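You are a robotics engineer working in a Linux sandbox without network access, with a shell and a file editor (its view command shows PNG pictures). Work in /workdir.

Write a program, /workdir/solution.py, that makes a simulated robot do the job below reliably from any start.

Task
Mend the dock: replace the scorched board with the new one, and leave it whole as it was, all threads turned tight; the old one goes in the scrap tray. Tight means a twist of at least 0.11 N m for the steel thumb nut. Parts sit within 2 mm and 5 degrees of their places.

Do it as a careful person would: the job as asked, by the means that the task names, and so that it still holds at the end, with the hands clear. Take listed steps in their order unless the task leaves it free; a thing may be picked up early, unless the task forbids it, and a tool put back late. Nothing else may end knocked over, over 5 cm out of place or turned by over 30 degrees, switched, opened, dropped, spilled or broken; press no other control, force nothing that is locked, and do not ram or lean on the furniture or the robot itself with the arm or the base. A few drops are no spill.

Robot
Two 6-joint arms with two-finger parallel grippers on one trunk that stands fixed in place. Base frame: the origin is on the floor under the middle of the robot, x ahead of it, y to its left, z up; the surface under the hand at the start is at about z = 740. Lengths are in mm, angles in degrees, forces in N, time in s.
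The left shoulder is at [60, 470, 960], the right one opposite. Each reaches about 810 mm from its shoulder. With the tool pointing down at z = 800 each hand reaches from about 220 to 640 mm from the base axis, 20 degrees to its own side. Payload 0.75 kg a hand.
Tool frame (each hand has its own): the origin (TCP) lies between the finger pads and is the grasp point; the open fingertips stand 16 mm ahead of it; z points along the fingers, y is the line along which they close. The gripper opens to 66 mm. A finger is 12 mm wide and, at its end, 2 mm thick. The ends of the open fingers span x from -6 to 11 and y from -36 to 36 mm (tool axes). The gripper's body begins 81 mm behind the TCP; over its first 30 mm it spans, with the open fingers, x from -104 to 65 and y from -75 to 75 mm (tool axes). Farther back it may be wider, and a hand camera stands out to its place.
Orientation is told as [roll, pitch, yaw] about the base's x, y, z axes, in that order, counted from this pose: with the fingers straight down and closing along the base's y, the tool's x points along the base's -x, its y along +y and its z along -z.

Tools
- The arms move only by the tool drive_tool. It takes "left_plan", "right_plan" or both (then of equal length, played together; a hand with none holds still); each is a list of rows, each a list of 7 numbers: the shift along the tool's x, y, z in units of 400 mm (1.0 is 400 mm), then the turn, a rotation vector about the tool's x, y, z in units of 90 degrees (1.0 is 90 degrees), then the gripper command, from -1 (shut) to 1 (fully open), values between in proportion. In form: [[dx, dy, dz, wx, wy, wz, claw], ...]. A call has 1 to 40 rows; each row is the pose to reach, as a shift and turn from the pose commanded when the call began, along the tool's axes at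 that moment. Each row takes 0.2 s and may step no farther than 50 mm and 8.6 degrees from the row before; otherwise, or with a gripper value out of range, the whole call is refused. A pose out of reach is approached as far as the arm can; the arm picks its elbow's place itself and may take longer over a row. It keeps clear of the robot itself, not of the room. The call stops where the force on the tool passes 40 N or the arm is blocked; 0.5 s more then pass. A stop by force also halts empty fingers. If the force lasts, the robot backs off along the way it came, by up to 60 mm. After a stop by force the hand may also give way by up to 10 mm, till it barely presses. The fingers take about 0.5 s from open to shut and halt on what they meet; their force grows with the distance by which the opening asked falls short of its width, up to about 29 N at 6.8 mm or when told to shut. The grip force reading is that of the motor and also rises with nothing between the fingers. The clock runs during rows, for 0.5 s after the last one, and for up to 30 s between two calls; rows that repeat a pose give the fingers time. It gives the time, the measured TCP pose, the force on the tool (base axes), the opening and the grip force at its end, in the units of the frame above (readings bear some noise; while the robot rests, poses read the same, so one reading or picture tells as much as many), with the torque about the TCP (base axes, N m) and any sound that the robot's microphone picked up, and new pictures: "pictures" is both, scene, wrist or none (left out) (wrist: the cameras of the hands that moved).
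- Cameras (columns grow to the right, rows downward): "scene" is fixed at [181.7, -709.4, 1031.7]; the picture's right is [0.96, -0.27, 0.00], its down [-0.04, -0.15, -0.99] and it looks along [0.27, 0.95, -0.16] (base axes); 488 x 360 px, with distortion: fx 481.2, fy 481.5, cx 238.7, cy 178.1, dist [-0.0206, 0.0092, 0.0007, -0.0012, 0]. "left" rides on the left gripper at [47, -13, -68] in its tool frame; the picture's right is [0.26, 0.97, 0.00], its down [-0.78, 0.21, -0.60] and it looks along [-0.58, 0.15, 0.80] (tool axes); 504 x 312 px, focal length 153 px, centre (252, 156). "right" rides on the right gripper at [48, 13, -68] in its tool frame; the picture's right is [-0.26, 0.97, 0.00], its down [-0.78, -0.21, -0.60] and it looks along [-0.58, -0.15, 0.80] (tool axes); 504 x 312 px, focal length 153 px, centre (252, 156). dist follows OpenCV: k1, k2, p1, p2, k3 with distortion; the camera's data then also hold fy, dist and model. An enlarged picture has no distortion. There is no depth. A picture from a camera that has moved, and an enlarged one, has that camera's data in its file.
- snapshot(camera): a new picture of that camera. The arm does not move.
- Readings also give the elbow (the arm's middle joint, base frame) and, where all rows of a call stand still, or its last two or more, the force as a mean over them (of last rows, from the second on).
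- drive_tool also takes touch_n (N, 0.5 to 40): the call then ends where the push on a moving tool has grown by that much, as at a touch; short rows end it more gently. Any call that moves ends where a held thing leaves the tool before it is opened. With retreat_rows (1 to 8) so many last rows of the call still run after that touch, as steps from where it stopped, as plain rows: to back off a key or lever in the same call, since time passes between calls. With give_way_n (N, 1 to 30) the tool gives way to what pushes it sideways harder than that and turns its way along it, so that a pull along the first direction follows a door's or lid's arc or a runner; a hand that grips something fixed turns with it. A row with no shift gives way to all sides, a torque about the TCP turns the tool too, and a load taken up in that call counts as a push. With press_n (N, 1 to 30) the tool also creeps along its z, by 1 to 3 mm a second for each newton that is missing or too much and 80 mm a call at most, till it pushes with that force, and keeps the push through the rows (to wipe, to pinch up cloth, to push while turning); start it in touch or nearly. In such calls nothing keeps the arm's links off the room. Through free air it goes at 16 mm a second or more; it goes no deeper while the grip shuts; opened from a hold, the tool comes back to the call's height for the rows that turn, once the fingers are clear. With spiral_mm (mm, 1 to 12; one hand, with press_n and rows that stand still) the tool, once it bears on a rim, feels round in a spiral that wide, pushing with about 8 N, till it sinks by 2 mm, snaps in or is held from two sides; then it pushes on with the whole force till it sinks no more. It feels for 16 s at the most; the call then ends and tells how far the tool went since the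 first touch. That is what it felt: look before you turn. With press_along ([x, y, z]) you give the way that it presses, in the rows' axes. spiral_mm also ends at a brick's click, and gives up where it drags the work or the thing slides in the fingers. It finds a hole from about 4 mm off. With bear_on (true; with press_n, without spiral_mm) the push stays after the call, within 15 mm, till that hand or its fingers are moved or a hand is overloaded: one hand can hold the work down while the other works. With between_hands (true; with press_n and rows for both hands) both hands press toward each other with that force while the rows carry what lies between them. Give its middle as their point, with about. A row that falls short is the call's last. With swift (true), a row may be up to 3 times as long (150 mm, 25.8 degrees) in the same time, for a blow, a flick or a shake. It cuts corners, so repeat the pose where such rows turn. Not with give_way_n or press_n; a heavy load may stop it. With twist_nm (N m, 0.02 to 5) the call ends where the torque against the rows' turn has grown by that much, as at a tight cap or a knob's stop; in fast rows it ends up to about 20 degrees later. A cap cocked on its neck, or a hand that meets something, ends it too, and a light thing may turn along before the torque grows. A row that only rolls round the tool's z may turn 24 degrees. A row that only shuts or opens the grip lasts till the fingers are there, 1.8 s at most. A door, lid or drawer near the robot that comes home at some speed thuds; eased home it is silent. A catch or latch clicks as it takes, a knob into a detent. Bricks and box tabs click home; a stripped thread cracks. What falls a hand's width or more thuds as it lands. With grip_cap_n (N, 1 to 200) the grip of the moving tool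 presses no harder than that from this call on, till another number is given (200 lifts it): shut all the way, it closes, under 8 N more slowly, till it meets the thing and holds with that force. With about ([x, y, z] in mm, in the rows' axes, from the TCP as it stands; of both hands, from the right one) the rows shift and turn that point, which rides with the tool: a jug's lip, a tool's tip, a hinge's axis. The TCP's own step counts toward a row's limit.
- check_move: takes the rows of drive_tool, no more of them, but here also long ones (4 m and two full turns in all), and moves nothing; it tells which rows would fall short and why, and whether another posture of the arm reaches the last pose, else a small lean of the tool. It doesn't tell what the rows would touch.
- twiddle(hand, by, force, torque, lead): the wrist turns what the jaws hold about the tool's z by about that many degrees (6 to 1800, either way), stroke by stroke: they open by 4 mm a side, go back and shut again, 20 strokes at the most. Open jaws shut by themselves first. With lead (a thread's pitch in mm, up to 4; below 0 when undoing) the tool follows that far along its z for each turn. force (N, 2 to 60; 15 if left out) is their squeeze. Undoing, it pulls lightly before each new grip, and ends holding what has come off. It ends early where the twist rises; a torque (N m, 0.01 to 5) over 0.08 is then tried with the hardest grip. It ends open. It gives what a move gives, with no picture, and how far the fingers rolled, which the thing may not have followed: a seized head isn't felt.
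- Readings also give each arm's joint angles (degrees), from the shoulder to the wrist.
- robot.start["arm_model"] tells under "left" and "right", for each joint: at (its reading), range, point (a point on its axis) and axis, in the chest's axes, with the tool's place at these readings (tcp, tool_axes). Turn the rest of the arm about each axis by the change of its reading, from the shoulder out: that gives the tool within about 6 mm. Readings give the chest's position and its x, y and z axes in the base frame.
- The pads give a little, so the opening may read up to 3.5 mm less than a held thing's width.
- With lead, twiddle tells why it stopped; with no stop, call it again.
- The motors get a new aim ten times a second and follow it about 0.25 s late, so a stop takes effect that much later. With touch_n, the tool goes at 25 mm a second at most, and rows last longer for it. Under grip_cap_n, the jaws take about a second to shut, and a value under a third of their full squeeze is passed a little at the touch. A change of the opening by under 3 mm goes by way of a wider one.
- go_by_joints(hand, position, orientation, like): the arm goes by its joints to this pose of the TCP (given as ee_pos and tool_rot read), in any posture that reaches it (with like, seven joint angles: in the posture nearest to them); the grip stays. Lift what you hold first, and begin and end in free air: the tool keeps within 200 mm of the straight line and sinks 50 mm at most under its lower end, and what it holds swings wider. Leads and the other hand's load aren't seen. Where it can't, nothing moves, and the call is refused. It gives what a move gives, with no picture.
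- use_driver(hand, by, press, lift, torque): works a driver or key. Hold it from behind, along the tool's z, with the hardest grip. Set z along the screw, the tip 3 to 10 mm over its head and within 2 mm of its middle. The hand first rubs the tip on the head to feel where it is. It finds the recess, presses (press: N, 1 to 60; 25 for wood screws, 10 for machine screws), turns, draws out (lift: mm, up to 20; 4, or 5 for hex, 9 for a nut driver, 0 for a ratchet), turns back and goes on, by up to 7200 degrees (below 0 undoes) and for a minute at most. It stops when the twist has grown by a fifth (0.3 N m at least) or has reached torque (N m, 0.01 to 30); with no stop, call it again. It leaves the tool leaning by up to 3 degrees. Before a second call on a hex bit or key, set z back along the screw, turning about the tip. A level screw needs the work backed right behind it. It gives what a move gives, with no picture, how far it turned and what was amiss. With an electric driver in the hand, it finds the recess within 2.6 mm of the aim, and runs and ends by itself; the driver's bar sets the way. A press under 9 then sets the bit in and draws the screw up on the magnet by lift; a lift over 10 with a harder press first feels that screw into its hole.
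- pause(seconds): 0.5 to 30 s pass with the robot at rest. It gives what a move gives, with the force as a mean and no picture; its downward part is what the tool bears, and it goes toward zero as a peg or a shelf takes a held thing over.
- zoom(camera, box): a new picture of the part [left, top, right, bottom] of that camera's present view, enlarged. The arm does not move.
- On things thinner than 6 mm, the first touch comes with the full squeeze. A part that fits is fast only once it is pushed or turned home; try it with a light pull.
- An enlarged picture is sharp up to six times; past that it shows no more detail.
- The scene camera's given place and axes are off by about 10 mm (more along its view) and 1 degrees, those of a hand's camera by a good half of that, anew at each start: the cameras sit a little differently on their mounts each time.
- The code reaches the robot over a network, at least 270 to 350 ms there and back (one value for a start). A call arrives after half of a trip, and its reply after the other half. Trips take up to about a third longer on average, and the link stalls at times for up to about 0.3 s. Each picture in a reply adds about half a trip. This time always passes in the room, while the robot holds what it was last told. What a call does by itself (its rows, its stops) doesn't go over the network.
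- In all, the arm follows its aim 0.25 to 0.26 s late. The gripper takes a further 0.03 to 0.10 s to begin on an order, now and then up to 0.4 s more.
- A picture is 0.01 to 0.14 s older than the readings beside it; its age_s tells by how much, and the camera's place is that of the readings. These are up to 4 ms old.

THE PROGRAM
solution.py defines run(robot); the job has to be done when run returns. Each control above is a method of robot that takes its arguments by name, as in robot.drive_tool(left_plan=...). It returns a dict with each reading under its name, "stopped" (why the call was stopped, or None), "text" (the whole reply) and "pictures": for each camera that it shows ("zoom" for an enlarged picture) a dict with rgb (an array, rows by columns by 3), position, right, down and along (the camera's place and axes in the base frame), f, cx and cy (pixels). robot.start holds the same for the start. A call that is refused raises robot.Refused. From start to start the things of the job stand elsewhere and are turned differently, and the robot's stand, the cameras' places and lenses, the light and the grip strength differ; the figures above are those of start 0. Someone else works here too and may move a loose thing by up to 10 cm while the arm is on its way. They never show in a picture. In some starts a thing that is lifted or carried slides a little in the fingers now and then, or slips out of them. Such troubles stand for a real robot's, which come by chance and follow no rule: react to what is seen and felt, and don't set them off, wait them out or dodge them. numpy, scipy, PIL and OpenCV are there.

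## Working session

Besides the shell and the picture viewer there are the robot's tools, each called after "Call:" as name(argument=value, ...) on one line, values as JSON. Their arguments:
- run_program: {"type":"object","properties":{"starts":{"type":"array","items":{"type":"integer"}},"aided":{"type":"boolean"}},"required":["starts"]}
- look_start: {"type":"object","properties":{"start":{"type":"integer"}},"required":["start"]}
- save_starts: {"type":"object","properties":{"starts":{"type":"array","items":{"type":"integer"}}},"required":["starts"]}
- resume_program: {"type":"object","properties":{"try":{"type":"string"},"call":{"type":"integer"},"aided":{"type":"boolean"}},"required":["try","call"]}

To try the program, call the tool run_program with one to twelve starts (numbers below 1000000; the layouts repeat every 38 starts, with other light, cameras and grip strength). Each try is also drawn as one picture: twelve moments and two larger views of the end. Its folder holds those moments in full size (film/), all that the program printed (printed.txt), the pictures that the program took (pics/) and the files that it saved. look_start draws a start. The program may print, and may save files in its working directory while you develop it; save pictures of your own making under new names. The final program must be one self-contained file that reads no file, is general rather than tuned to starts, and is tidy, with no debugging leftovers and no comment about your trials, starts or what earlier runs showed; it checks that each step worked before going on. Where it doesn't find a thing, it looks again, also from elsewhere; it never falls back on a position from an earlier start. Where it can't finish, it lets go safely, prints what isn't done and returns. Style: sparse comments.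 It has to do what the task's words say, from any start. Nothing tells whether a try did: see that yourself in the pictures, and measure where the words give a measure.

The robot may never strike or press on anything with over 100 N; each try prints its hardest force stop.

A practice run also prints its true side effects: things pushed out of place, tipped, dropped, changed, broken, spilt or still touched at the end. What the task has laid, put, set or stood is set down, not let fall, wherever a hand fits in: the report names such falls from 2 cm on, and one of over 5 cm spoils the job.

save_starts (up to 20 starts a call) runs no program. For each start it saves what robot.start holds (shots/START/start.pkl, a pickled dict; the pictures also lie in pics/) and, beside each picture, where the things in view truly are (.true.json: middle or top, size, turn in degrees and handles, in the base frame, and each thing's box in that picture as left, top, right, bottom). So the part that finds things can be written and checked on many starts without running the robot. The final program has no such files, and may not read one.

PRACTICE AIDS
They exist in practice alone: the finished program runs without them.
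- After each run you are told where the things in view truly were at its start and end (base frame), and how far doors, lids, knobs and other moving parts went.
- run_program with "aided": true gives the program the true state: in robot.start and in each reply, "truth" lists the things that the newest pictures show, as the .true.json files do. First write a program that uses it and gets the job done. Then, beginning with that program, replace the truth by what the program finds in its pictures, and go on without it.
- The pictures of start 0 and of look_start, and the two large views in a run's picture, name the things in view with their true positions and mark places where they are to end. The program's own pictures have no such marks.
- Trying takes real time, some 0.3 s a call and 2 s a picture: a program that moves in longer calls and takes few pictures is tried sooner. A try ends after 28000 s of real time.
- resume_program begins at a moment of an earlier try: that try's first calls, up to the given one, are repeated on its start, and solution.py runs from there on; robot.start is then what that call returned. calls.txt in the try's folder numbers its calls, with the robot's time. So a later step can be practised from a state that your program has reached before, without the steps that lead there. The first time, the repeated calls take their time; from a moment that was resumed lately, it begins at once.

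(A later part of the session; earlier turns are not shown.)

```bash
cd /workdir; ls; ls dev tmp runs | head -150; wc -l dev/*.py
```

```text
dev
pics
runs
shots
solution.py
start0
tmp
dev:
arm.py
arm_old.py
build.py
dbg.py
devlib.py
e1.py
e10.py
e11.py
e12.py
e13.py
e14.py
e15.py
e16.py
e2.py
e3.py
e4.py
e5.py
e6.py
e7.py
e8.py
e9.py
geo.py
job.py
kin0.py
lib0.py
models.py
models0.py
scene.py
shape.py
t1.py
t2.py
t3.py
t4.py
t5.py
vis.py

runs:
002_start1
004_start2
005_start24
006_start0
006_start38
007_start0
007_start16
007_start26
007_start3
007_start32
007_start36
008_start0
008_start38
009_start3
010_start0
010_start3
011_start0
011_start3
012_start0
012_start3
013_start3
014_start3
015_start0
015_start3
016_start3
017_start0
017_start3
018_start3
019_start3
020_start3
021_start3
022_start3
023_start3
024_start0
024_start19
024_start22
024_start9
025_start0
025_start9
026_start0
026_start9
027_start0

tmp:
a.png
arm_v2.py
b.png
b1.py
click.py
devlib_v2.py
ed.py
edit1.py
f.py
fits1.pkl
fits2.pkl
k1.py
k2.py
k3.py
k4.py
k5.py
k6.py
l1.py
l2.py
l3.py
m1.py
m2.py
m3.py
mont.py
mounts.pkl
p1.py
plot.py
r1.py
r2.py
reg.py
s.py
scene_v1.py
set7.pkl
tab.py
trace.txt
v1.py
v2.py
vis_old.py
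vis_v2.py
   301 dev/arm.py
   139 dev/arm_old.py
    15 dev/build.py
    80 dev/dbg.py
    51 dev/devlib.py
    41 dev/e1.py
    41 dev/e10.py
    58 dev/e11.py
    56 dev/e12.py
    20 dev/e13.py
    25 dev/e14.py
    22 dev/e15.py
     6 dev/e16.py
    60 dev/e2.py
    24 dev/e3.py
    22 dev/e4.py
    81 dev/e5.py
    83 dev/e6.py
    24 dev/e7.py
    31 dev/e8.py
    21 dev/e9.py
    77 dev/geo.py
   424 dev/job.py
    24 dev/kin0.py
    53 dev/lib0.py
    72 dev/models.py
    34 dev/models0.py
   296 dev/scene.py
    81 dev/shape.py
    18 dev/t1.py
     8 dev/t2.py
    12 dev/t3.py
    21 dev/t4.py
     7 dev/t5.py
   257 dev/vis.py
  2585 total
```

```bash
cd /workdir; cat dev/job.py
```

```text
from scene import *  #DEV
# ---------------------------------------------------------------- moving parts

HOUSING = np.array([(x, y, -81) for x in (-104, 65) for y in (-75, -25, 25, 75)] + [(52, 0, -58)], float)
FULL_GRIP, NUT_OPENING, STROKE, TIGHT = 200, 21, 315, 0.17
Move = namedtuple("Move", "cost arm grasp target final")


def grasp_at(height, offset, lean, flip=0):
    """The hand in a part's frame, with its fingertips at this height."""
    dip = 4 * np.cos(np.radians(lean)) + 5 * np.sin(np.radians(abs(lean)))
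    return flat(0, 0, height + dip, flip) @ pose(R=rot(-lean * Y) @ DOWN) @ pose((-offset, 0, 4 - TIP))


def facing(part, arm, T):
    """A round part is taken to face away from the arm's shoulder."""
    return flat(T[..., 0, 3], T[..., 1, 3], T[..., 2, 3], arm.bearing(T)) if part.round else T


class Job(Scene):
    """A place is the base, the tray, or None for anywhere on the table."""

    def effort(self, part, arm, grasp, T, slack=0.0):
        """The arm's strain with the part at these poses; infinite where the hand's housing would meet something."""
        hand = facing(part, arm, T) @ grasp
        strain = arm.strain(hand, slack)
        if tilt_of(grasp) < 168 and np.isfinite(strain).any():
            points = np.swapaxes(hand[..., :3, :3] @ HOUSING.T + hand[..., :3, 3:], -1, -2)
            for other in self.resting(part):
                low = points[..., 2] < other.T[2, 3] + other.size[2] + 11 - slack
                above = other.covers(other.T, points, (10 if other is self.base else 30) - slack)
                strain = np.where((low & above).any(-1), np.inf, strain)
        return strain

    def grasps(self, part):
        """Each arm and grasp for a part, and how little its lean is to be liked."""
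        for arm in self.arms:
            for flip in (0,) if part.round else (0, 180):
                for lean in range(0, 37, 2) if part.round else range(-24, 41, 4):
                    yield arm, grasp_at(part.hold.height, part.hold.offset, lean, flip), (lean / (10 if part.round else 20)) ** 2

    def targets(self, part, place):
        if place is None:
            poses, costs = self.spots(part)
            if part.round and self.cover.fitted and self.old.fitted:
                kept = self.plan(self.cover, None).target
                costs = costs + 5 * self.cover.covers(kept, poses[:, :3, 3], 55)
            return poses, costs + (0 if part.round else np.abs(wrap(yaw_of(poses) - yaw_of(part.T))) / 150)
        if place is self.base:
            return (place.T @ part.seat)[None], np.zeros(1)
        x, yaw, flip = (v.ravel() for v in np.meshgrid((0, -8, 8), (0, -10, 10, -20, 20), (0, 180)))
        return place.T @ flat(x, 0, TRAY_FLOOR, yaw + flip), np.abs(x) / 20 + (yaw / 18) ** 2

    def plan(self, part, place):
        """A part's next move: to the place, or to a stop on the table from which another grasp gets it there."""
        if self.arm.load is part:
            ways, slack = [(self.arm, inv(self.arm.held), 0.0)], 8.0
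        else:
            ways, slack = [(arm, grasp, cost + self.effort(part, arm, grasp, part.T) + 0.2 * (arm is not self.arm))
                           for arm, grasp, cost in self.grasps(part)], 0.0

        def moves(poses, costs, final):
            for arm, grasp, cost in ways:
                if np.isfinite(cost) and len(poses):
                    total = cost + costs + self.effort(part, arm, grasp, poses, slack if place and final else 0.0)
                    yield Move(total.min(), arm, grasp, facing(part, arm, poses[total.argmin()]), final)

        poses, costs = self.targets(part, place)
        options = [Move(np.inf, None, None, None, False), *moves(poses, costs, True)]
        if place and min(move.cost for move in options) > 5:
            stops, stop_costs = self.targets(part, None)
            onward = np.full(len(stops), np.inf)
            for arm, grasp, cost in self.grasps(part):
                cost += (costs + self.effort(part, arm, grasp, poses)).min()
                if np.isfinite(cost):
                    onward = np.minimum(onward, cost + self.effort(part, arm, grasp, stops, -8.0))
            options += moves(stops, stop_costs + onward + 1, False)
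        best = min(options, key=lambda move: move.cost)
        if best.arm is None:
            raise Hopeless(f"no arm can take the {part.name} where it must go")
        print("    plan", part.name, best.arm.name, "cost %.1f lean %.0f" % (best.cost, 180 - tilt_of(best.grasp)), best.target[:3, 3], round(yaw_of(best.target)), best.final)  #DEV
        return best

    def hover(self, part, hand, opening):
        """Come to rest a little above the pose that hand() gives, and look at the part from there."""
        self.visit(part, hand(), opening)
        self.travel(shifted(hand(), 34 * Z))
        self.arm.move(shifted(hand(), 22 * Z), 5)
        self.sight(part, 1.5 * FINE, ROUGH)

    def approach(self, part, grasp, opening):
        """Bring the open fingers round a part."""
        arm = self.arm

        def hand(height=0.0):
            return facing(part, arm, part.T) @ pose(height * Z) @ grasp

        self.hover(self.face if part.fitted else part, hand, opening)
        arm.descend([hand(18), hand(14)])
        self.sight(part, FINE, ROUGH)
        arm.move(hand(13))
        arm.settle(1.5)
        arm.descend([hand(4), hand()])
        if arm.error()[2] < -3:
            raise Failure(f"the fingers met something beside the {part.name}")
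        arm.settle(1.2)

    def check_hold(self):
        """Make sure that the load is in the fingers, and see how it sits there."""
        arm, part = self.arm, self.arm.load
        if abs(arm.gap - part.hold.gap) < 4:
            for doubt in ((2, 2, 2, 1, 3, 1), (6, 3, 8, 3, 15, 3)):
                doubt = np.multiply(doubt, (1, 1, 1, 1, 1, 0.01 if part.round else 1))
                found = arm.see(part.shape, arm.T @ arm.held, doubt, in_hand=True)
                if found.merit > 0.65:
                    arm.held = inv(arm.T) @ found.T
                    return
        raise Failure(f"the {part.name} does not sit in the fingers")

    def take(self, part, grasp):
        arm = self.arm
        if part.round and part.fitted:
            self.unscrew(part, grasp)
        else:
            self.approach(part, grasp, part.hold.opening)
        before = arm.error()
        arm.grip(0, grip_cap_n=FULL_GRIP)
        if abs(arm.gap - part.hold.gap) > 3:
            arm.grip(part.hold.opening)
            raise Failure(f"the fingers missed the {part.name}")
        arm.held = inv(arm.T) @ facing(part, arm, part.T)
        arm.held[1, 3] = 0.0
        if part.fitted:
            arm.ease((arm.error() - before) * (1, 1, 0))
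        if part.fitted and part.round:
            self.try_lift(part)
        arm.load, part.fitted = part, False
        self.rise()
        self.check_hold()

    def release(self, T, opening):
        """Let go of the load, which rests at T."""
        arm = self.arm
        arm.ease(arm.error()[2] * Z)
        arm.grip(opening)
        arm.load.T, arm.load = T, None

    def is_bare(self, part, T):
        arm, points = self.arm, part.area(T, 14, 4)
        self.travel(arm.vantage(points, self.aloft(T @ inv(arm.held))))
        view = arm.shoot(points)
        pixels = view.project(points)
        shown = view.inside(pixels)
        for step in ((-9, -9), (-9, 9), (9, -9), (9, 9)):
            shown &= np.isinf(view.cast(arm.bodies(arm.T) + self.around(part, T), pixels + step)[0])
        coloured = sample(np.max(view.colour, axis=0), pixels[None])[0] > 0.6
        print("    bare", shown.sum(), (shown & coloured).sum())  #DEV
        return (shown & coloured).sum() < 2

    def set_down(self, part, T, tray=None):
        arm = self.arm
        self.travel(T @ inv(arm.held))
        arm.move(shifted(T @ inv(arm.held), 26 * Z), 6)
        self.check_hold()
        if tray:
            inside = inv(tray.T) @ T
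            self.sight(tray, 1.5 * FINE, ROUGH)
            T = tray.T @ inside
        hand = T @ inv(arm.held)
        arm.descend([shifted(hand, height * Z) for height in (20, 10)])
        if not arm.lower(hand, np.arange(8, -18, -2.0)):
            raise Failure(f"nothing bears the {part.name}")
        rest = arm.T @ arm.held
        print("    touch at %.1f" % (rest - T)[2, 3])  #DEV
        if (rest - T)[2, 3] > 10:
            self.free &= ~part.covers(T, CELLS)
            raise Failure(f"something lies under the {part.name}")
        arm.correct(shifted(arm.T, (T - rest)[2, 3] * Z))
        self.release(flat(*rest[:2, 3], T[2, 3], yaw_of(rest)), part.hold.opening)
        arm.move(shifted(arm.goal, 26 * Z), 4)
        self.sight(part, FINE, ROUGH)

    def aim(self, part):
        """The pose in which the load will rest on the dock."""
        arm = self.arm
        if part is self.cover:
            return self.base.T
        self.sight(self.face, 1.5 * FINE, ROUGH)
        if not part.round:
            return self.base.T @ part.seat
        others = [(COVER, self.cover.T)]
        stud = arm.see(STUD, self.base.T @ pose(part.seat[0, 3] * X), (5, 5, 0.1, 0.01, 0.01, 0.01), others)
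        if stud.merit < 0.5:
            raise Failure("a stud was not seen")
        self.put_dock(stud.T @ pose(-part.seat[0, 3] * X))
        return facing(part, arm, self.base.T @ part.seat)

    def insert(self, part):
        """Lower the load over its pins or studs, feeling round where it rests on top of them."""
        arm, entry, holes = self.arm, part.hold.entry, part.hold.holes
        self.recall(self.base)
        seat = facing(part, arm, self.base.T @ part.seat)
        self.travel(shifted(seat @ inv(arm.held), (entry + 32) * Z))
        arm.move(shifted(seat @ inv(arm.held), (entry + (23 if part.round else 14)) * Z), 4)
        self.check_hold()
        seat = self.aim(part)
        for offset in [np.zeros(3), *circle(0, 0, 1.5 if part.round else 2.0, 0, 6)[[0, 3, 1, 4, 2, 5]]]:
            hand = shifted(seat, offset) @ inv(arm.held)
            arm.descend([shifted(hand, (entry + height) * Z) for height in (9, 5)])
            arm.settle(1.0)
            self.check_hold()
            hand = shifted(seat, offset) @ inv(arm.held)
            arm.move(shifted(hand, (entry + 2) * Z), 2)
            arm.settle(0.5, apply(arm.held, holes))
            arm.lower(hand, np.arange(entry - 1, -9, -2.0))
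            self.check_hold()
            height = (apply(arm.T @ arm.held, holes) - apply(seat, holes))[:, 2]
            print("    rests at", height, offset)  #DEV
            if height.max() < 0.5 * entry and np.ptp(height) < 3:
                self.release(seat, NUT_OPENING if part.round else part.hold.opening)
                part.fitted = True
                return
            arm.move(shifted(hand, (entry + 15) * Z), 3)
        raise Failure(f"the {part.name} would not go on")

    def put(self, part, place):
        """Set the load down; True if that is at the place."""
        for _ in range(4):
            move = self.plan(part, place)
            if move.final and place is self.base:
                self.insert(part)
                return True
            if move.final and place is self.tray:
                self.visit(place, move.target @ move.grasp)
                move = self.plan(part, place)
                if move.final:
                    self.set_down(part, move.target, place)
                    return True
            self.recall(self.base)
            if self.is_bare(part, move.target):
                self.set_down(part, move.target)
                return move.final
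            self.free &= ~part.covers(move.target, CELLS, 10)
        raise Failure(f"there is no room for the {part.name}")

    def recover(self, part):
        """After a failed step, empty the hand and learn where the part is."""
        arm = self.arm
        if arm.load:
            arm.grip(0)
            if abs(arm.gap - part.hold.gap) < 4:
                self.put(part, None)
                return
        arm.grip(max(part.hold.opening, arm.gap))
        if arm.load:
            last = arm.T @ arm.held
            arm.load, part.T = None, flat(*last[:2, 3], TABLE_TOP, yaw_of(last))
            self.find(part)
        self.rise()

    def shift(self, part, place):
        """Move a part once; True if it is then at the place."""
        if part.fitted and place is self.base:
            return True
        if not self.arm.load:
            if part is self.cover and place and part.T[2, 3] > TABLE_TOP + 1:
                return self.shift(part, None) and False
            move = self.plan(part, place)
            self.use(move.arm)
            if part is self.cover and place and move.final:
                # The cover will hide the base from the hand that carries it.
                self.hover(self.base, lambda: self.base.T @ move.grasp, part.hold.opening)
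            self.take(part, move.grasp)
        return self.put(part, place)

    def bring(self, part, place):
        failed = False
        for _ in range(8):
            try:
                if failed:
                    self.recover(part)
                failed = False
                if self.shift(part, place):
                    if part.round and place:
                        self.screw(part)
                    return
            except Hopeless:
                raise
            except Failure as failure:
                print(f"Trying again: {failure}.")
                tr(); save(self, self.done)  #DEV
                failed = not isinstance(failure, Moved)
        raise Failure(f"too many tries with the {part.name} failed")

    # ------------------------------------------------------------ the thumb nuts

    def spindle(self, nut, lean, offset=0.0):
        """The pose of the hand that turns a nut."""
        foot = flat(*nut.T[:2, 3], self.base.T[2, 3] + COVER_TOP, self.arm.bearing(nut.T))
        return foot @ pose(9.2 * Z, rot(-lean * Y) @ DOWN) @ pose((-offset, 0, 3 - TIP))

    def reach_for(self, nut, lean):
        if norm((self.arm.T - self.spindle(nut, lean))[:3, 3]) > 10:
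            self.approach(nut, inv(facing(nut, self.arm, nut.T)) @ self.spindle(nut, lean, 1.5), NUT_OPENING)

    def wind_back(self, hand, angle):
        arm = self.arm
        arm.roll(hand, angle, NUT_OPENING)
        for _ in range(3):
            if abs(arm.error()[2]) > 1.5:
                arm.trim(0.3, 0.5)
                arm.roll(hand, angle, NUT_OPENING)
        arm.settle(1.4)

    def note_height(self, nut, height):
        nut.seat[2, 3] = COVER_TOP + np.clip(height, 0, THREAD)
        nut.T = flat(*nut.T[:2, 3], (self.base.T @ nut.seat)[2, 3])

    def gauge(self, nut):
        """How far a nut stands above the cover."""
        self.look(self.cover, FINE)
        found = self.arm.see(NUT, nut.T, (4, 4, 4, 0.3, 0.3, 0.01), self.around(nut))
        print("    gauge %.1f" % ((found.T - self.base.T)[2, 3] - COVER_TOP)); tr()  #DEV
        if found.merit < 0.6:
            raise Failure("a thumb nut was not seen on its stud")
        nut.T = flat(*found.T[:2, 3], nut.T[2, 3])
        return (found.T - self.base.T)[2, 3] - COVER_TOP

    def stroke(self, nut, hand, angle, force, rate=23.0, **options):
        """Turn a nut anticlockwise in one grip; True if the twist asked for ended that."""
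        arm = self.arm
        self.wind_back(hand, -angle / 2)
        if "twist_nm" in options:
            arm.grip(0, grip_cap_n=force)
        stopped = arm.roll(hand, angle / 2, 0, rate, grip_cap_n=force, **options)
        if TRUTH[0] and options: arm.shoot(apply(nut.T, NUT.points)); tr()  #DEV
        if abs(arm.gap - nut.hold.gap) > 3:
            raise Failure("the fingers slid off a thumb nut")
        self.note_height(nut, nut.seat[2, 3] - COVER_TOP + PITCH * angle / 360)
        return stopped

    def unscrew(self, nut, grasp):
        lean = 180 - tilt_of(grasp)
        self.reach_for(nut, lean)
        for _ in range(3):
            if nut.seat[2, 3] < COVER_TOP + 0.25:
                for _ in range(2):
                    self.stroke(nut, self.spindle(nut, lean, 1.5), 67, FULL_GRIP, 8)
            while nut.seat[2, 3] < COVER_TOP + THREAD:
                self.stroke(nut, self.spindle(nut, lean), STROKE, 6)
            self.wind_back(facing(nut, self.arm, nut.T) @ grasp, 0)
            height = self.gauge(nut)
            if height > THREAD - 1.2:
                return
            self.note_height(nut, height - 0.7)
        raise Failure("a thumb nut would not come undone")

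    def try_lift(self, nut):
        """Lift a nut a little, and put it back if the dock comes along."""
        arm, down = self.arm, self.arm.goal
        arm.move(shifted(down, 7 * Z), 2)
        dock = arm.see(FITTED_COVER, self.cover.T, (4, 4, 4, 2, 3, 1.5))
        risen = ((dock.T - self.cover.T) @ nut.seat)[2, 3]
        print("    risen %.1f" % risen)  #DEV
        if dock.merit > 0.65 and risen > 3:
            arm.move(down, 2)
            self.note_height(nut, THREAD - 1)
            raise Failure("a thumb nut was still on its thread")

    def screw(self, nut):
        arm = self.arm
        lean = min((lean for lean in range(0, 37, 2) if np.isfinite(arm.strain(self.spindle(nut, lean), 3))), default=36)
        self.reach_for(nut, lean)
        for _ in range(3):
            while nut.seat[2, 3] > COVER_TOP + 1.5:
                self.stroke(nut, self.spindle(nut, lean), -STROKE, 8)
            self.wind_back(self.spindle(nut, lean), 0)
            height = self.gauge(nut)
            if height < 2.4:
                return self.tighten(nut, lean)
            self.note_height(nut, height)
        raise Failure("a thumb nut would not run down its thread")

    def tighten(self, nut, lean):
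        arm = self.arm
        while nut.seat[2, 3] > COVER_TOP + 0.25:
            angle = min(STROKE, (nut.seat[2, 3] - COVER_TOP - 0.1) / PITCH * 360)
            if self.stroke(nut, self.spindle(nut, lean), -angle, 10, twist_nm=0.02):
                break
        for _ in range(16):
            snug = self.stroke(nut, self.spindle(nut, lean, 1.5), -90, FULL_GRIP, 6, twist_nm=0.07)
            if snug and arm.roll(arm.goal, -28, 0, 3, twist_nm=TIGHT):
                if TRUTH[0]: arm.shoot(apply(nut.T, NUT.points)); tr()  #DEV
                arm.grip(NUT_OPENING)
                self.note_height(nut, 0)
                if self.gauge(nut) < 1.3:
                    return self.rise()
        raise Failure("a thumb nut would not come tight")

    def steps(self):
        first, second = self.nuts
        return [("find the things", self.survey),
                ("take off the first thumb nut", lambda: self.bring(first, None)),
                ("take off the second thumb nut", lambda: self.bring(second, None)),
                ("lift off the cover", lambda: self.bring(self.cover, None)),
                ("put the scorched board in the tray", lambda: self.bring(self.old, self.tray)),
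                ("fit the new board", lambda: self.bring(self.new, self.base)),
                ("put the cover back", lambda: self.bring(self.cover, self.base)),
                ("tighten the second thumb nut", lambda: self.bring(second, self.base)),
                ("tighten the first thumb nut", lambda: self.bring(first, self.base))]


def run(robot):
    job, done = restore(robot, Job)
    try:
        for name, step in job.steps()[done:]:
            job.done = done
            say("STEP", name)
            step()
            done += 1
            save(job, done)
        job.use(None)
    finally:
        dump()
```

```bash
cd /workdir; cat dev/arm.py dev/scene.py
```

```text
from models import *  #DEV
# ---------------------------------------------------------------- one arm and its camera

LOG = []  #DEV
LINK, WRIST, REACH = 302.9, 200.0, 586.0


class Failure(Exception):
    """A step did not work."""


class Chain:
    """The six joints of an arm, in the frame of its readings."""

    def __init__(self, start, name):
        model, used = start["arm_model"][name], [0, 1, 3, 4, 5, 6]
        self.home = np.array(model["at"])[used]
        self.points = np.array(model["point"])[used] + start["chest position"]
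        self.axes = unit(np.array(model["axis"])[used])
        self.tool = pose(np.add(model["tcp"], start["chest position"]),
                         Rotation.from_matrix(np.transpose(model["tool_axes"])).as_matrix())

    def links(self, q):
        T = [np.eye(4)]
        for R, point in zip(rot(self.axes * (q - self.home)[:, None]), self.points):
            T.append(T[-1] @ pose(point - R @ point, R))
        return T

    def forward(self, q):
        return self.links(q)[-1] @ self.tool

    def jacobian(self, q, point):
        links = self.links(q)
        axes = np.array([L[:3, :3] @ a for L, a in zip(links, self.axes)])
        levers = point - np.array([apply(L, p) for L, p in zip(links, self.points)])
        return np.vstack([np.radians(np.cross(axes, levers)).T, axes.T])

    def solve(self, T, q):
        for _ in range(60):
            here = self.forward(q)
            miss = np.r_[T[:3, 3] - here[:3, 3], rotvec(T @ inv(here))]
            if np.abs(miss).max() < 1e-3 and q[2] > 15 and q[4] > 5:
                return np.r_[q[:5], np.clip(wrap(q[5]), -173, 173)]
            step = np.linalg.lstsq(self.jacobian(q, here[:3, 3]), miss, rcond=None)[0]
            q = q + step / max(1.0, np.abs(step).max() / 20)
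        raise Failure("a pose is out of reach")


class Arm:
    """Poses are the readings, corrected by what the hand's camera has seen of level things."""

    def __init__(self, robot, name):
        self.robot, self.name, self.reply = robot, name, robot.start
        self.side = 1 if name == "left" else -1
        self.chain = Chain(robot.start, name)
        self.shoulder = self.chain.points[1]
        self.reading, self.offset, self.skew, self.corrections = self.read(), np.zeros(3), np.eye(3), {}
        self.goal, self.opening = self.reading, 66.0
        self.command, self.wanted, self.way, self.lag = self.joints, self.joints, np.zeros(6), np.zeros(6)
        self.adrift = True
        picture = robot.start["pictures"][name]
        self.mount = self.given_mount = inv(self.reading) @ camera_pose(picture)
        self.lens, self.tint = View(picture, self.mount), None
        self.load, self.held = None, None

    def get(self, key):
        return np.array(self.reply[f"{self.name}_{key}"], float)

    def read(self):
        R = Rotation.from_euler("xyz", self.get("tool_rot"), degrees=True).as_matrix()
        return pose(self.get("ee_pos"), R @ DOWN)

    @property
    def joints(self):
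        return self.chain.solve(self.reading, np.delete(self.get("joint angles"), 2))

    @property
    def T(self):
        return self.as_true(self.reading)

    @property
    def gap(self):
        return float(self.get("finger_gap"))

    def as_true(self, T):
        return pose(T[:3, 3] + self.offset, self.skew @ T[:3, :3])

    def as_read(self, T):
        return pose(T[:3, 3] - self.offset, self.skew.T @ T[:3, :3])

    def adopt(self, offset, skew):
        goal = self.as_read(self.goal)
        self.offset, self.skew = offset, skew
        self.goal = self.as_true(goal)

    def correct(self, T):
        """Take T as the hand's true pose now."""
        self.adopt((T - self.reading)[:3, 3], T[:3, :3] @ self.reading[:3, :3].T)

    def bearing(self, T):
        away = T[..., :3, 3] - self.offset - self.shoulder
        return np.degrees(np.arctan2(away[..., 1], away[..., 0]))

    def strain(self, T, slack=0.0):
        """How awkward these poses are for the arm; infinite where it cannot take them."""
        closing, along = T[..., :3, 1] @ self.skew, T[..., :3, 2] @ self.skew
        wrist = T[..., :3, 3] - self.offset - WRIST * along - self.shoulder
        reach, across = norm(wrist), unit(np.cross(Z, wrist))
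        bend = np.sqrt(np.maximum(LINK ** 2 - reach ** 2 / 4, 0))[..., None]
        hinge = np.cross(unit(wrist / 2 + bend * np.cross(across, unit(wrist))), along)
        roll = np.degrees(np.arccos(np.clip((unit(hinge) * closing).sum(-1), -1, 1)))
        trunk = np.minimum(norm(T[..., :2, 3]), norm((wrist + self.shoulder)[..., :2]))
        able = (reach < REACH + slack) & (reach > 200) & (trunk > 250 - slack)
        able &= ((hinge * across).sum(-1) > 0.3) & (roll < 165 + slack)
        return np.where(able, ramp(reach, 520, REACH) ** 2 + reach / 1000 + roll / 400, np.inf)

    def call(self, control, **arguments):
        try:
            self.reply = getattr(self.robot, control)(**arguments)
        except self.robot.Refused as refusal:
            self.start_afresh()
            raise Failure(f"a move of the {self.name} arm was refused ({refusal})")
        self.reading = self.read()
        log_call(self, control, arguments)  #DEV

    def start_afresh(self):
        self.goal, self.wanted, self.way, self.lag = self.T, self.joints, np.zeros(6), np.zeros(6)
        self.command, self.adrift = self.wanted + self.lead(self.wanted), True

    def anchor(self):
        """Make the commanded pose known, by an absolute move to where the hand is."""
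        self.start_afresh()
        T = self.chain.forward(self.command)
        angles = Rotation.from_matrix(T[:3, :3] @ DOWN).as_euler("xyz", degrees=True)
        self.call("go_by_joints", hand=self.name, position=T[:3, 3].tolist(), orientation=angles.tolist(),
                  like=np.insert(self.command, 2, 0).tolist())
        self.adrift = False

    def lead(self, q):
        """How far the joints' commands must run ahead to make up for weight and friction."""
        load = norm((apply(self.chain.forward(q), -WRIST * Z) - self.shoulder)[:2]) / 500
        return self.lag + (0, -1.09 * load, -0.5, 0, 0, 0) + self.way * (0.1, 0.84 * load, 0.28, 0.1, 0.12, 0.25)

    def play(self, legs, **options):
        """Go through legs (joints, opening or None, rows at least); True if the twist asked for ended them."""
        path = []
        for end, opening, least in legs:
            self.opening = self.opening if opening is None else opening
            change = end - self.wanted
            n = int(np.ceil(max(least, np.abs(change[[0, 3, 4, 5]]).sum() / 23, np.abs(change[:5]).max() / 5)))
            for k in range(1, n + 1):
                self.way = np.clip(self.way + change / n / (0.4, 0.25, 0.6, 1, 1, 1), -1, 1)
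                q = self.wanted + change * k / n
                path.append((q + self.lead(q), self.opening))
            self.wanted = end
        for k in range(0, len(path), 40):
            part, origin = path[k:k + 40], inv(self.chain.forward(self.command))
            steps = [(origin @ self.chain.forward(q), opening) for q, opening in part]
            rows = [[float(v) for v in (*d[:3, 3] / 400, *rotvec(d) / 90, np.clip(opening / 33 - 1, -1, 1))]
                    for d, opening in steps]
            self.command = part[-1][0]
            self.call("drive_tool", **{f"{self.name}_plan": rows}, swift=True, **options)
            if self.reply["stopped"] or "out of reach" in self.reply["text"]:
                self.start_afresh()
                if "twist_nm" in options and "torque" in str(self.reply["stopped"]):
                    return True
                raise Failure(f"the {self.name} arm fell short ({self.reply['stopped']})")
        return False

    def follow(self, legs, opening=None):
        """Go through legs (pose, mm a row)."""
        q, here, plan = self.wanted, self.goal, []
        for T, step in legs:
            q = self.chain.solve(self.as_read(T), q)
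            plan.append((q, opening, max(1.0, norm(T[:3, 3] - here[:3, 3]) / step)))
            here = T
        self.goal = here
        self.play(plan)

    def move(self, T, step=30.0, opening=None):
        self.follow([(T, step)], opening)

    def grip(self, opening, **options):
        self.play([(self.wanted, opening, 2)], **options)

    def roll(self, T, angle, opening, rate=23.0, **options):
        """Set the fingers, then turn the last joint alone till the hand is so far anticlockwise from T."""
        start, end = self.wanted, self.chain.solve(self.as_read(T), self.wanted)
        end[5] = np.clip(end[5] + self.side * angle, -173, 173)
        self.goal, self.way[1] = self.as_true(self.chain.forward(end)), 0.0
        legs = [(start, None, 1), (start, opening, 1)] if opening != self.opening else []
        return self.play(legs + [(end, None, max(1, abs(end - start)[5] / rate))], **options)

    def error(self, points=TIP * Z):
        return apply(self.goal, points) - apply(self.T, points)

    def trim(self, sideways=0.5, height=0.5):
        """Make up for part of the present error with the waist, the shoulder and the wrist."""
        used = [0, 1, 4, 5]
        J = self.chain.jacobian(self.wanted, apply(self.reading, TIP * Z))[np.ix_([0, 1, 2, 5], used)]
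        miss = np.r_[self.error(), rotvec(self.goal @ inv(self.T))[2]] * (sideways, sideways, height, sideways)
        self.lag[used] = np.clip(self.lag[used] + np.linalg.solve(J, miss), -2.5, 2.5)

    def settle(self, within, points=TIP * Z, tries=10):
        """Nudge the hand sideways till these points of it are that near to their goal."""
        for _ in range(tries):
            if norm(self.error(points)[..., :2]).max() < within:
                return
            self.trim(min(0.5, 0.8 / norm(self.error()[:2])), 0.0)
            self.way[1] = -0.1
            self.play([(self.wanted, None, 1)])
        if norm(self.error(points)[..., :2]).max() > within + 2:
            raise Failure(f"something holds the {self.name} hand off its place")

    def descend(self, poses):
        """Go slowly through these poses, making up for part of the error before each."""
        for T in poses:
            self.trim(0.35, 0.5)
            self.move(T, 3.0)

    def lower(self, T, heights):
        """Go down through these heights over T till something bears the hand; True if it does."""
        free, force = -np.inf, np.inf
        for height in heights:
            free, force = max(free, min(self.error()[2], 1)), min(force, self.get("contact_force")[2])
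            self.move(shifted(T, height * Z), 1.0)
            short = free - self.error()[2]
            if short > 3.5 or short > 1.2 and self.get("contact_force")[2] > max(5, force + 3):
                return True
        return False

    def ease(self, by):
        """Stop pushing: take this much of the error off the goal."""
        self.goal = shifted(self.goal, -by)
        self.wanted, self.way[1] = self.chain.solve(self.as_read(self.goal), self.wanted), 0.0
        self.play([(self.wanted, None, 1)])

    def bodies(self, T, opening=None):
        hand = [(fingers(opening or self.gap), T)]
        return hand + [(self.load.shape, T @ self.held)] if self.load else hand

    def vantage(self, points, near, opening=None):
        """The pose, level with the one given, from which the camera best sees these points."""
        steps = np.arange(-200, 201, 20)
        shifts = np.array([(x, y, 0) for x in steps for y in steps], float)
        shifts = shifts[np.isfinite(self.strain(np.array([shifted(near, d) for d in shifts]), 8))]
        if not len(shifts):
            raise Failure(f"the {self.name} hand cannot get near enough to look")
        self.lens.cam = near @ self.mount
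        pixels = self.lens.project(points - shifts[:, None]).reshape(-1, 2)
        shown = self.lens.inside(pixels, 4)
        shown[shown] = np.isinf(self.lens.cast(self.bodies(near, opening), pixels[shown])[0])
        return shifted(near, shifts[np.argmax(shown.reshape(len(shifts), -1).mean(1) - norm(shifts) / 400)])

    def shoot(self, points=None, margin=8.0):
        """A picture of these points, enlarged as far as they allow."""
        self.lens.cam = self.T @ self.mount
        size = self.lens.size.astype(float)
        low, high = np.zeros(2), size
        if points is not None:
            pixels = self.lens.project(points)
            low, high = np.clip(pixels.min(0) - margin, 0, size), np.clip(pixels.max(0) + margin, 0, size)
        half = size / 2 * np.clip(((high - low) / size).max(), 1 / 6, 1)
        middle = np.clip((low + high) / 2, half, size - half)
        reply = self.robot.zoom(camera=self.name, box=[float(v) for v in (*(middle - half), *(middle + half))])
        picture = reply["pictures"]["zoom"]
        self.reading = camera_pose(picture) @ inv(self.given_mount)
        log_zoom(self, reply)  #DEV
        detail = 0 if points is None else picture["f"] / norm(np.mean(points, axis=0) - self.lens.cam[:3, 3])
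        return View(picture, self.T @ self.mount, self.tint, 2 if detail > 4.5 and np.ptp(points, axis=0).max() < 30 else 1)

    def see(self, shape, T, doubt, others=(), view=None, spread=None, in_hand=False):
        """Fit a body that should lie near T."""
        if view is None:
            scale = self.lens.f / norm(apply(T, shape.middle) - (self.T @ self.mount)[:3, 3])
            view = self.shoot(apply(T, shape.points), 3 + 1.3 * scale * doubt[0])
        hand = self.bodies(self.T)
        if in_hand:
            T = hand.pop()[1]
        found = Fitter([view], [shape], T, [*hand, *others], doubt).best(spread)
        note(self, shape, T, doubt, [*hand[1:], *others], spread, found)  #DEV
        return found

    def calibrate(self):
        """Find how the camera sits on the hand, from the outline of the fingers at two openings."""
        views, shapes = [], []
        for opening in (34, 62):
            self.grip(opening)
            views.append(self.shoot(apply(self.T, [(4, -38, 30), (4, 38, 30), (-5, 0, -15)]), 14))
            views[-1].cam = self.mount
            shapes.append(fingers(self.gap))
        best = Fit(np.eye(4))
        for start in np.vstack([np.zeros(3), 6 * np.eye(3), -6 * np.eye(3)]):
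            found = Fitter(views, shapes, pose(start), (), (7, 7, 7, 0.5, 0.5, 0.5), self.mount[:3, 3]).best()
            best = max(best, found, key=lambda f: f.merit)
            if best.merit > 0.85:
                break
        print("    mount", best.score, best.support, best.T[:3, 3], rotvec(best.T))  #DEV
        if best.merit > 0.6:
            self.mount, self.tint = inv(best.T) @ self.mount, views[-1].tint
        return best.merit > 0.85
from arm import *  #DEV
# ---------------------------------------------------------------- where things are

TABLE_TOP, CARRY = 740.0, 808.0
ROUGH, FINE = np.array([12, 12, 6, 1.5, 1.5, 5]), np.array([4, 4, 2, 0.4, 0.4, 1.5])
CELL = 4.0
CELLS = np.stack(np.meshgrid(np.arange(150, 750, CELL), np.arange(-400, 460, CELL), TABLE_TOP, indexing="ij"), -1)[:, :, 0]


class Moved(Failure):
    """A part has been found away from its known place."""


class Hopeless(Failure):
    """Trying again would not help."""


class Part:
    """size is length, width and height; outline the height at which its colour shows."""

    def __init__(self, name, shape, colour, size, outline, seat=None, hold=None):
        self.name, self.shape, self.colour, self.size, self.outline = name, shape, colour, size, outline
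        self.seat, self.hold, self.fitted, self.T = seat, hold, seat is not None, None
        self.round = size[0] == size[1]

    def area(self, T, margin=0.0, z=None):
        x, y = ((s / 2 + margin) * np.linspace(-1, 1, 7) for s in self.size[:2])
        return apply(T, [(a, b, self.outline if z is None else z) for a in x for b in y])

    def covers(self, T, points, margin=0.0):
        return (np.abs(apply(inv(T), points)[..., :2]) < np.divide(self.size[:2], 2) + margin).all(-1)


class Scene:
    """What the cameras of the hands have found out; one arm at a time is over the table."""

    def __init__(self, robot):
        self.arms, self.arm = [Arm(robot, "right"), Arm(robot, "left")], None
        self.base = Part("dock base", BASE, None, (130, 56, STUD_TOP), 0, np.eye(4))
        self.cover = Part("cover", COVER, TEAL, (130, 56, 33), 22, np.eye(4), COVER_HOLD)
        self.old = Part("scorched board", OLD_BOARD, GREEN, (82, 42, 15), 1.6, pose(BOARD_SEAT * Z), BOARD_HOLD)
        self.new = Part("new board", NEW_BOARD, GREEN, (82, 42, 15), 1.6, pose(BOARD_SEAT * Z), BOARD_HOLD)
        self.tray = Part("scrap tray", TRAY, RED, (125, 85, 20), 15)
        self.nuts = [Part("thumb nut", NUT, None, (15, 15, NUT_HEIGHT), 5, pose((x, 0, COVER_TOP)), NUT_HOLD) for x in STUDS]
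        self.parts = [self.base, self.cover, self.old, self.new, self.tray, *self.nuts]
        self.new.fitted = False
        self.free = np.zeros(CELLS.shape[:2], bool)

    @property
    def face(self):
        return self.cover if self.cover.fitted else self.base

    def put_dock(self, T):
        for part in self.parts:
            if part.fitted:
                part.T = T @ part.seat

    def resting(self, but=None):
        return [p for p in self.parts if p.T is not None and p is not but and p is not self.arm.load]

    def around(self, part, T=None):
        T = part.T if T is None else T
        return [(p.shape, p.T) for p in self.resting(part)
                if norm((p.T - T)[:3, 3]) < 130 and not (p.fitted and p.colour == GREEN and self.cover.fitted)]

    def park(self, arm):
        if arm.adrift:
            arm.anchor()
        arm.lag[:] = 0
        arm.move(pose((280, arm.side * 400, 980), DOWN), 70, 66)

    def use(self, arm):
        if self.arm not in (None, arm):
            self.rise()
            self.park(self.arm)
        self.arm = arm

    def aloft(self, T):
        """This pose of the hand, raised till the fingers and what they hold clear everything."""
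        low = apply(T, TIP * Z)[2] - 8
        if self.arm.load:
            low = self.arm.load.area(T @ self.arm.held, z=0)[:, 2].min()
        return shifted(T, max(0.0, CARRY - low) * Z)

    def rise(self):
        arm = self.arm
        top = self.aloft(arm.goal)
        climb = (top - arm.goal)[2, 3]
        if climb > 4:
            arm.follow([(shifted(arm.goal, min(climb / 2, 20) * Z), 4), (top, 8)])
        if arm.adrift:
            arm.anchor()

    def travel(self, T, opening=None):
        self.rise()
        self.arm.lag[:] = 0
        self.arm.move(self.aloft(T), 20 if self.arm.load else 40, opening)

    def recall(self, part):
        """Take up the correction that the arm last had at this part."""
        known = self.arm.corrections
        self.arm.adopt(*known[part if part in known and not part.fitted else self.base])

    def look(self, part, doubt, least=0.65):
        """Find a part near its known place, and take the hand's height and slant from it."""
        arm = self.arm
        if part.round or part is self.tray:
            doubt = doubt * (1, 1, 0.3, 0.03, 0.03, 0.01 if part.round else 1)
        shape = FITTED_COVER if part is self.cover and part.fitted else part.shape
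        found = arm.see(shape, part.T, doubt, self.around(part))
        if found.merit < least or tilt_of(inv(part.T) @ found.T) > 2 + 2 * doubt[3]:
            return False
        rest = flat(*found.T[:2, 3], part.T[2, 3], yaw_of(found.T @ inv(part.T))) @ pose(R=part.T)
        hand = rest @ inv(found.T) @ arm.T
        back = (arm.T - hand)[:3, 3] * (1, 1, 0)
        arm.correct(shifted(hand, back))
        part.T = shifted(rest, back)
        if part is self.face:
            self.put_dock(part.T)
        arm.corrections[self.base if part is self.face else part] = arm.offset, arm.skew
        return True

    def sight(self, part, *doubts):
        """Look at a part; where it has gone from its place, find it and give up the present step."""
        if any(self.look(part, doubt) for doubt in doubts):
            return
        if part.fitted and not part.round:
            raise Failure(f"the {part.name} could not be made out")
        self.find(part)
        raise Moved(f"the {part.name} was not where it had been")

    def visit(self, part, near, opening=None):
        """Look at a part from beside this pose of the hand."""
        self.rise()
        self.recall(part)
        near = self.aloft(near)
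        near[2, 3] = max(near[2, 3], part.T[2, 3] + part.outline + 0.6 * part.size[0])
        self.travel(self.arm.vantage(part.area(part.T, 10), near, opening), opening)
        self.sight(part, ROUGH, 2 * ROUGH)

    def identify(self, part, starts, doubt, view):
        """The best fit of a part from any of these poses; yellow tape tells the new board from the old."""
        best = Fit(None)
        for T in starts:
            found = self.arm.see(part.shape, T, doubt, (), view, np.multiply(doubt, (4, 4, 4, 1.7, 1.7, 2)))
            tape = sample(view.colour[YELLOW], view.project(apply(found.T, ring(-4, 4, -6, 6, 15)))[None]).mean() > 0.5
            if found.merit > best.merit and (part.colour != GREEN or tape == (part is self.new)):
                best = found
        return best

    def spot(self, part, view, fallen=False):
        """Pick a part out of a wide view; a fallen one may lie aslant on something else."""
        z, least = (TABLE_TOP + DOCK_HEIGHT, 0.8) if part.fitted else (TABLE_TOP, 0.8 if part.hold else 0.7)
        best = Fit(None)
        for middle, length, width, yaw in view.patches(part.colour, z + part.outline):
            near = min(norm(middle - arm.shoulder[:2]) for arm in self.arms) < (690 if part.fitted else 800)
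            near = near if part.T is None else norm(middle - part.T[:2, 3]) < 180
            if not (near and 0.7 < length / part.size[0] < 1.5 and 0.6 < width / part.size[1] < 1.9):
                continue
            close = self.arm.shoot(part.area(flat(*middle, z, yaw), 22), 4)
            starts = flat(*middle, z, yaw + np.array((0, 180) if part.hold else (0,)))
            found = self.identify(part, starts, (10, 10, 10, 3, 3, 10), close)
            if fallen and found.merit < 0.88:
                nearer = unit(close.cam[:3, 3] - starts[0, :3, 3])
                starts = [shifted(T, k * nearer) @ pose(R=rot(tilt)) for T in starts for k in (14, 36)
                          for tilt in (0 * X, 20 * X, -20 * X, 16 * Y, -16 * Y)]
                found = max(found, self.identify(part, starts, (10, 10, 12, 11, 9, 10), close), key=lambda f: f.merit)
            if found.merit > best.merit and (fallen or tilt_of(found.T) < 10):
                best = found
        if best.merit < least:
            return False
        aslant, raised = fallen and tilt_of(best.T) > 3.5, fallen and best.T[2, 3] > z + 5
        part.T = best.T if aslant else flat(*best.T[:2, 3], best.T[2, 3] if raised else z, yaw_of(best.T))
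        if part.fitted:
            self.put_dock(part.T)
        return True

    def spot_nut(self, nut):
        """Look for a nut round its known place: on the table, in the tray or on the cover."""
        arm, cover = self.arm, self.cover
        view = arm.shoot(circle(*nut.T[:2, 3], 110, TABLE_TOP))
        twin = next(other for other in self.nuts if other is not nut)
        for z in (TABLE_TOP, cover.T[2, 3] + COVER_TOP):
            for _, top in view.rings(nut.T[:2, 3], z + NUT_HEIGHT, NUT_RADII):
                if norm((top - twin.T[:3, 3])[:2]) < 14 or cover.covers(cover.T, top) != (z > TABLE_TOP):
                    continue
                T = flat(*top[:2], z + TRAY_FLOOR * self.tray.covers(self.tray.T, top))
                found = arm.see(NUT, T, (5, 5, 5, 0.1, 0.1, 0.01), self.around(nut, T))
                if found.merit > 0.72:
                    on_dock = self.base.covers(self.base.T, top, (36, 14))
                    nut.T = flat(*found.T[:2, 3], (found.T if on_dock else T)[2, 3])
                    return True
        return False

    def overviews(self, arm, more=False):
        self.use(arm)
        places = [(430, 130, 0, 14), (290, 130, 0, 0)]
        if more:
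            places += [(380, 280, -80, 0), (380, 120, -80, 10), (240, 250, 0, 0), (480, 250, 0, 22)]
        for x, y, yaw, lean in places:
            self.travel(flat(x, arm.side * y, 1020, arm.side * yaw) @ pose(R=rot(-lean * Y) @ DOWN), 66)
            yield arm.shoot()

    def over(self, T, height):
        """A pose of the hand above this place, leaning as far as its reach demands."""
        lean = np.clip((norm((T[:3, 3] - self.arm.shoulder)[:2]) - 520) / 5, 0, 28)
        return flat(*T[:3, 3], self.arm.bearing(T)) @ pose(height * Z, rot(-lean * Y) @ DOWN)

    def vantages_near(self, T):
        yield self.rise()
        for shift in (0 * X, 60 * Y, -60 * Y, 60 * X, -60 * X):
            side = shifted(T, shift)
            yield self.travel(self.arm.vantage(circle(*side[:2, 3], 70, TABLE_TOP), self.over(side, 140)))

    def find(self, part):
        """Look for a part round its last known place, and then from high above."""
        if part.T is not None:
            for _ in self.vantages_near(part.T):
                if self.spot_nut(part) if part.round else self.spot(part, self.arm.shoot(), part.hold is not None):
                    part.fitted = self.is_seated(part)
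                    return self.put_dock(self.base.T)
        if self.arm.load:
            raise Failure(f"the {part.name} is not in sight")
        for arm in () if part.round else sorted(self.arms, key=lambda a: a is not self.arm):
            if any(self.spot(part, view) for view in self.overviews(arm, more=True)):
                return
        raise Hopeless(f"the {part.name} is nowhere to be seen")

    def is_seated(self, part):
        if part.seat is None:
            return False
        off = inv(self.base.T @ part.seat) @ part.T
        return bool(norm(off[:2, 3]) < 7 and (part.round or off[2, 3] < 3.5 and norm(rotvec(off)) < 3.5))

    def register(self, arm):
        """Correct an arm's readings at the dock, so that both arms agree on its place."""
        cover, known = self.cover, self.base.T if any(a.corrections for a in self.arms) else None
        self.travel(arm.vantage(cover.area(cover.T, 25), self.over(cover.T, 200), 66), 66)
        self.spot(cover, arm.shoot())
        self.sight(cover, np.array([12, 12, 25, 6, 6, 6]), np.array([35, 35, 25, 6, 6, 6]))
        self.travel(arm.vantage(cover.area(cover.T, 10), self.over(cover.T, 105)))
        self.sight(cover, ROUGH, 2 * ROUGH)
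        if known is not None:
            arm.correct(shifted(arm.T, (known - cover.T)[:3, 3]))
            arm.corrections[self.base] = arm.offset, arm.skew
            self.put_dock(known)
        print("    registered skew", rotvec(arm.skew), "offset", arm.offset)  #DEV

    def table_in(self, view, seed):
        """The cells that this view shows as bare table, of one piece with the seed."""
        pixels = view.project(CELLS)
        column, row = np.rint(np.clip(pixels, 0, view.size - 1)).astype(int).transpose(2, 0, 1)
        area = view.plain_areas()[row, column] * view.inside(pixels)
        for _ in range(2):
            votes = np.bincount(area[seed], minlength=2)[1:]
            table = (area == votes.argmax() + 1) & (votes.max() > 30)
            area = cv2.connectedComponents(cv2.morphologyEx(table.astype(np.uint8), cv2.MORPH_OPEN, np.ones((5, 5))))[1]
        return table

    def survey(self):
        for arm in self.arms[::-1]:
            self.park(arm)
        for arm in self.arms:
            self.use(arm)
            for y in (240, 120, 0):
                self.travel(pose((340, arm.side * y, 860), DOWN))
                if arm.calibrate():
                    break
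            if self.cover.T is None:
                self.find(self.cover)
                self.use(arm)
            self.register(arm)
            for view in self.overviews(arm):
                self.free |= self.table_in(view, self.free | self.base.covers(self.base.T, CELLS, 60))
                for part in (self.tray, self.new):
                    if part.T is None or part.T[1, 3] * arm.side > 0:
                        self.spot(part, view)
        for part in (self.tray, self.new):
            if part.T is None:
                self.find(part)

    def spots(self, part):
        """Poses for a part on bare table, and how little each is to be liked."""
        free = self.free.copy()
        for other in self.resting(part):
            free &= ~other.covers(other.T, CELLS, (38, 16) if other is self.base else 5)
        room = cv2.distanceTransform(np.pad(free, 1).astype(np.uint8), cv2.DIST_L2, 5)[1:-1, 1:-1] * CELL
        cells = CELLS[::4, ::4][room[::4, ::4] > 25]
        poses = flat(*cells.T[:, :, None], np.arange(0, 1 if part.round else 360, 30)).reshape(-1, 4, 4)
        spine = np.linspace(-0.5, 0.5, 3) * (part.size[0] - part.size[1])
        probes = poses[:, None, :2, 3] + spine[:, None] * poses[:, None, :2, 0]
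        index = np.clip(np.rint((probes - CELLS[0, 0, :2]) / CELL).astype(int), 0, np.subtract(room.shape, 1))
        margin = room[index[..., 0], index[..., 1]].min(1) - max(0.7 * part.size[1], 20)
        away = (poses - self.base.T)[:, :2, 3]
        cost = 2 * ramp(margin, 40, 10) + norm(away) / 400 + 3 * ramp(away[:, 0], 0, 80)
        return poses[margin > 10], cost[margin > 10]
```

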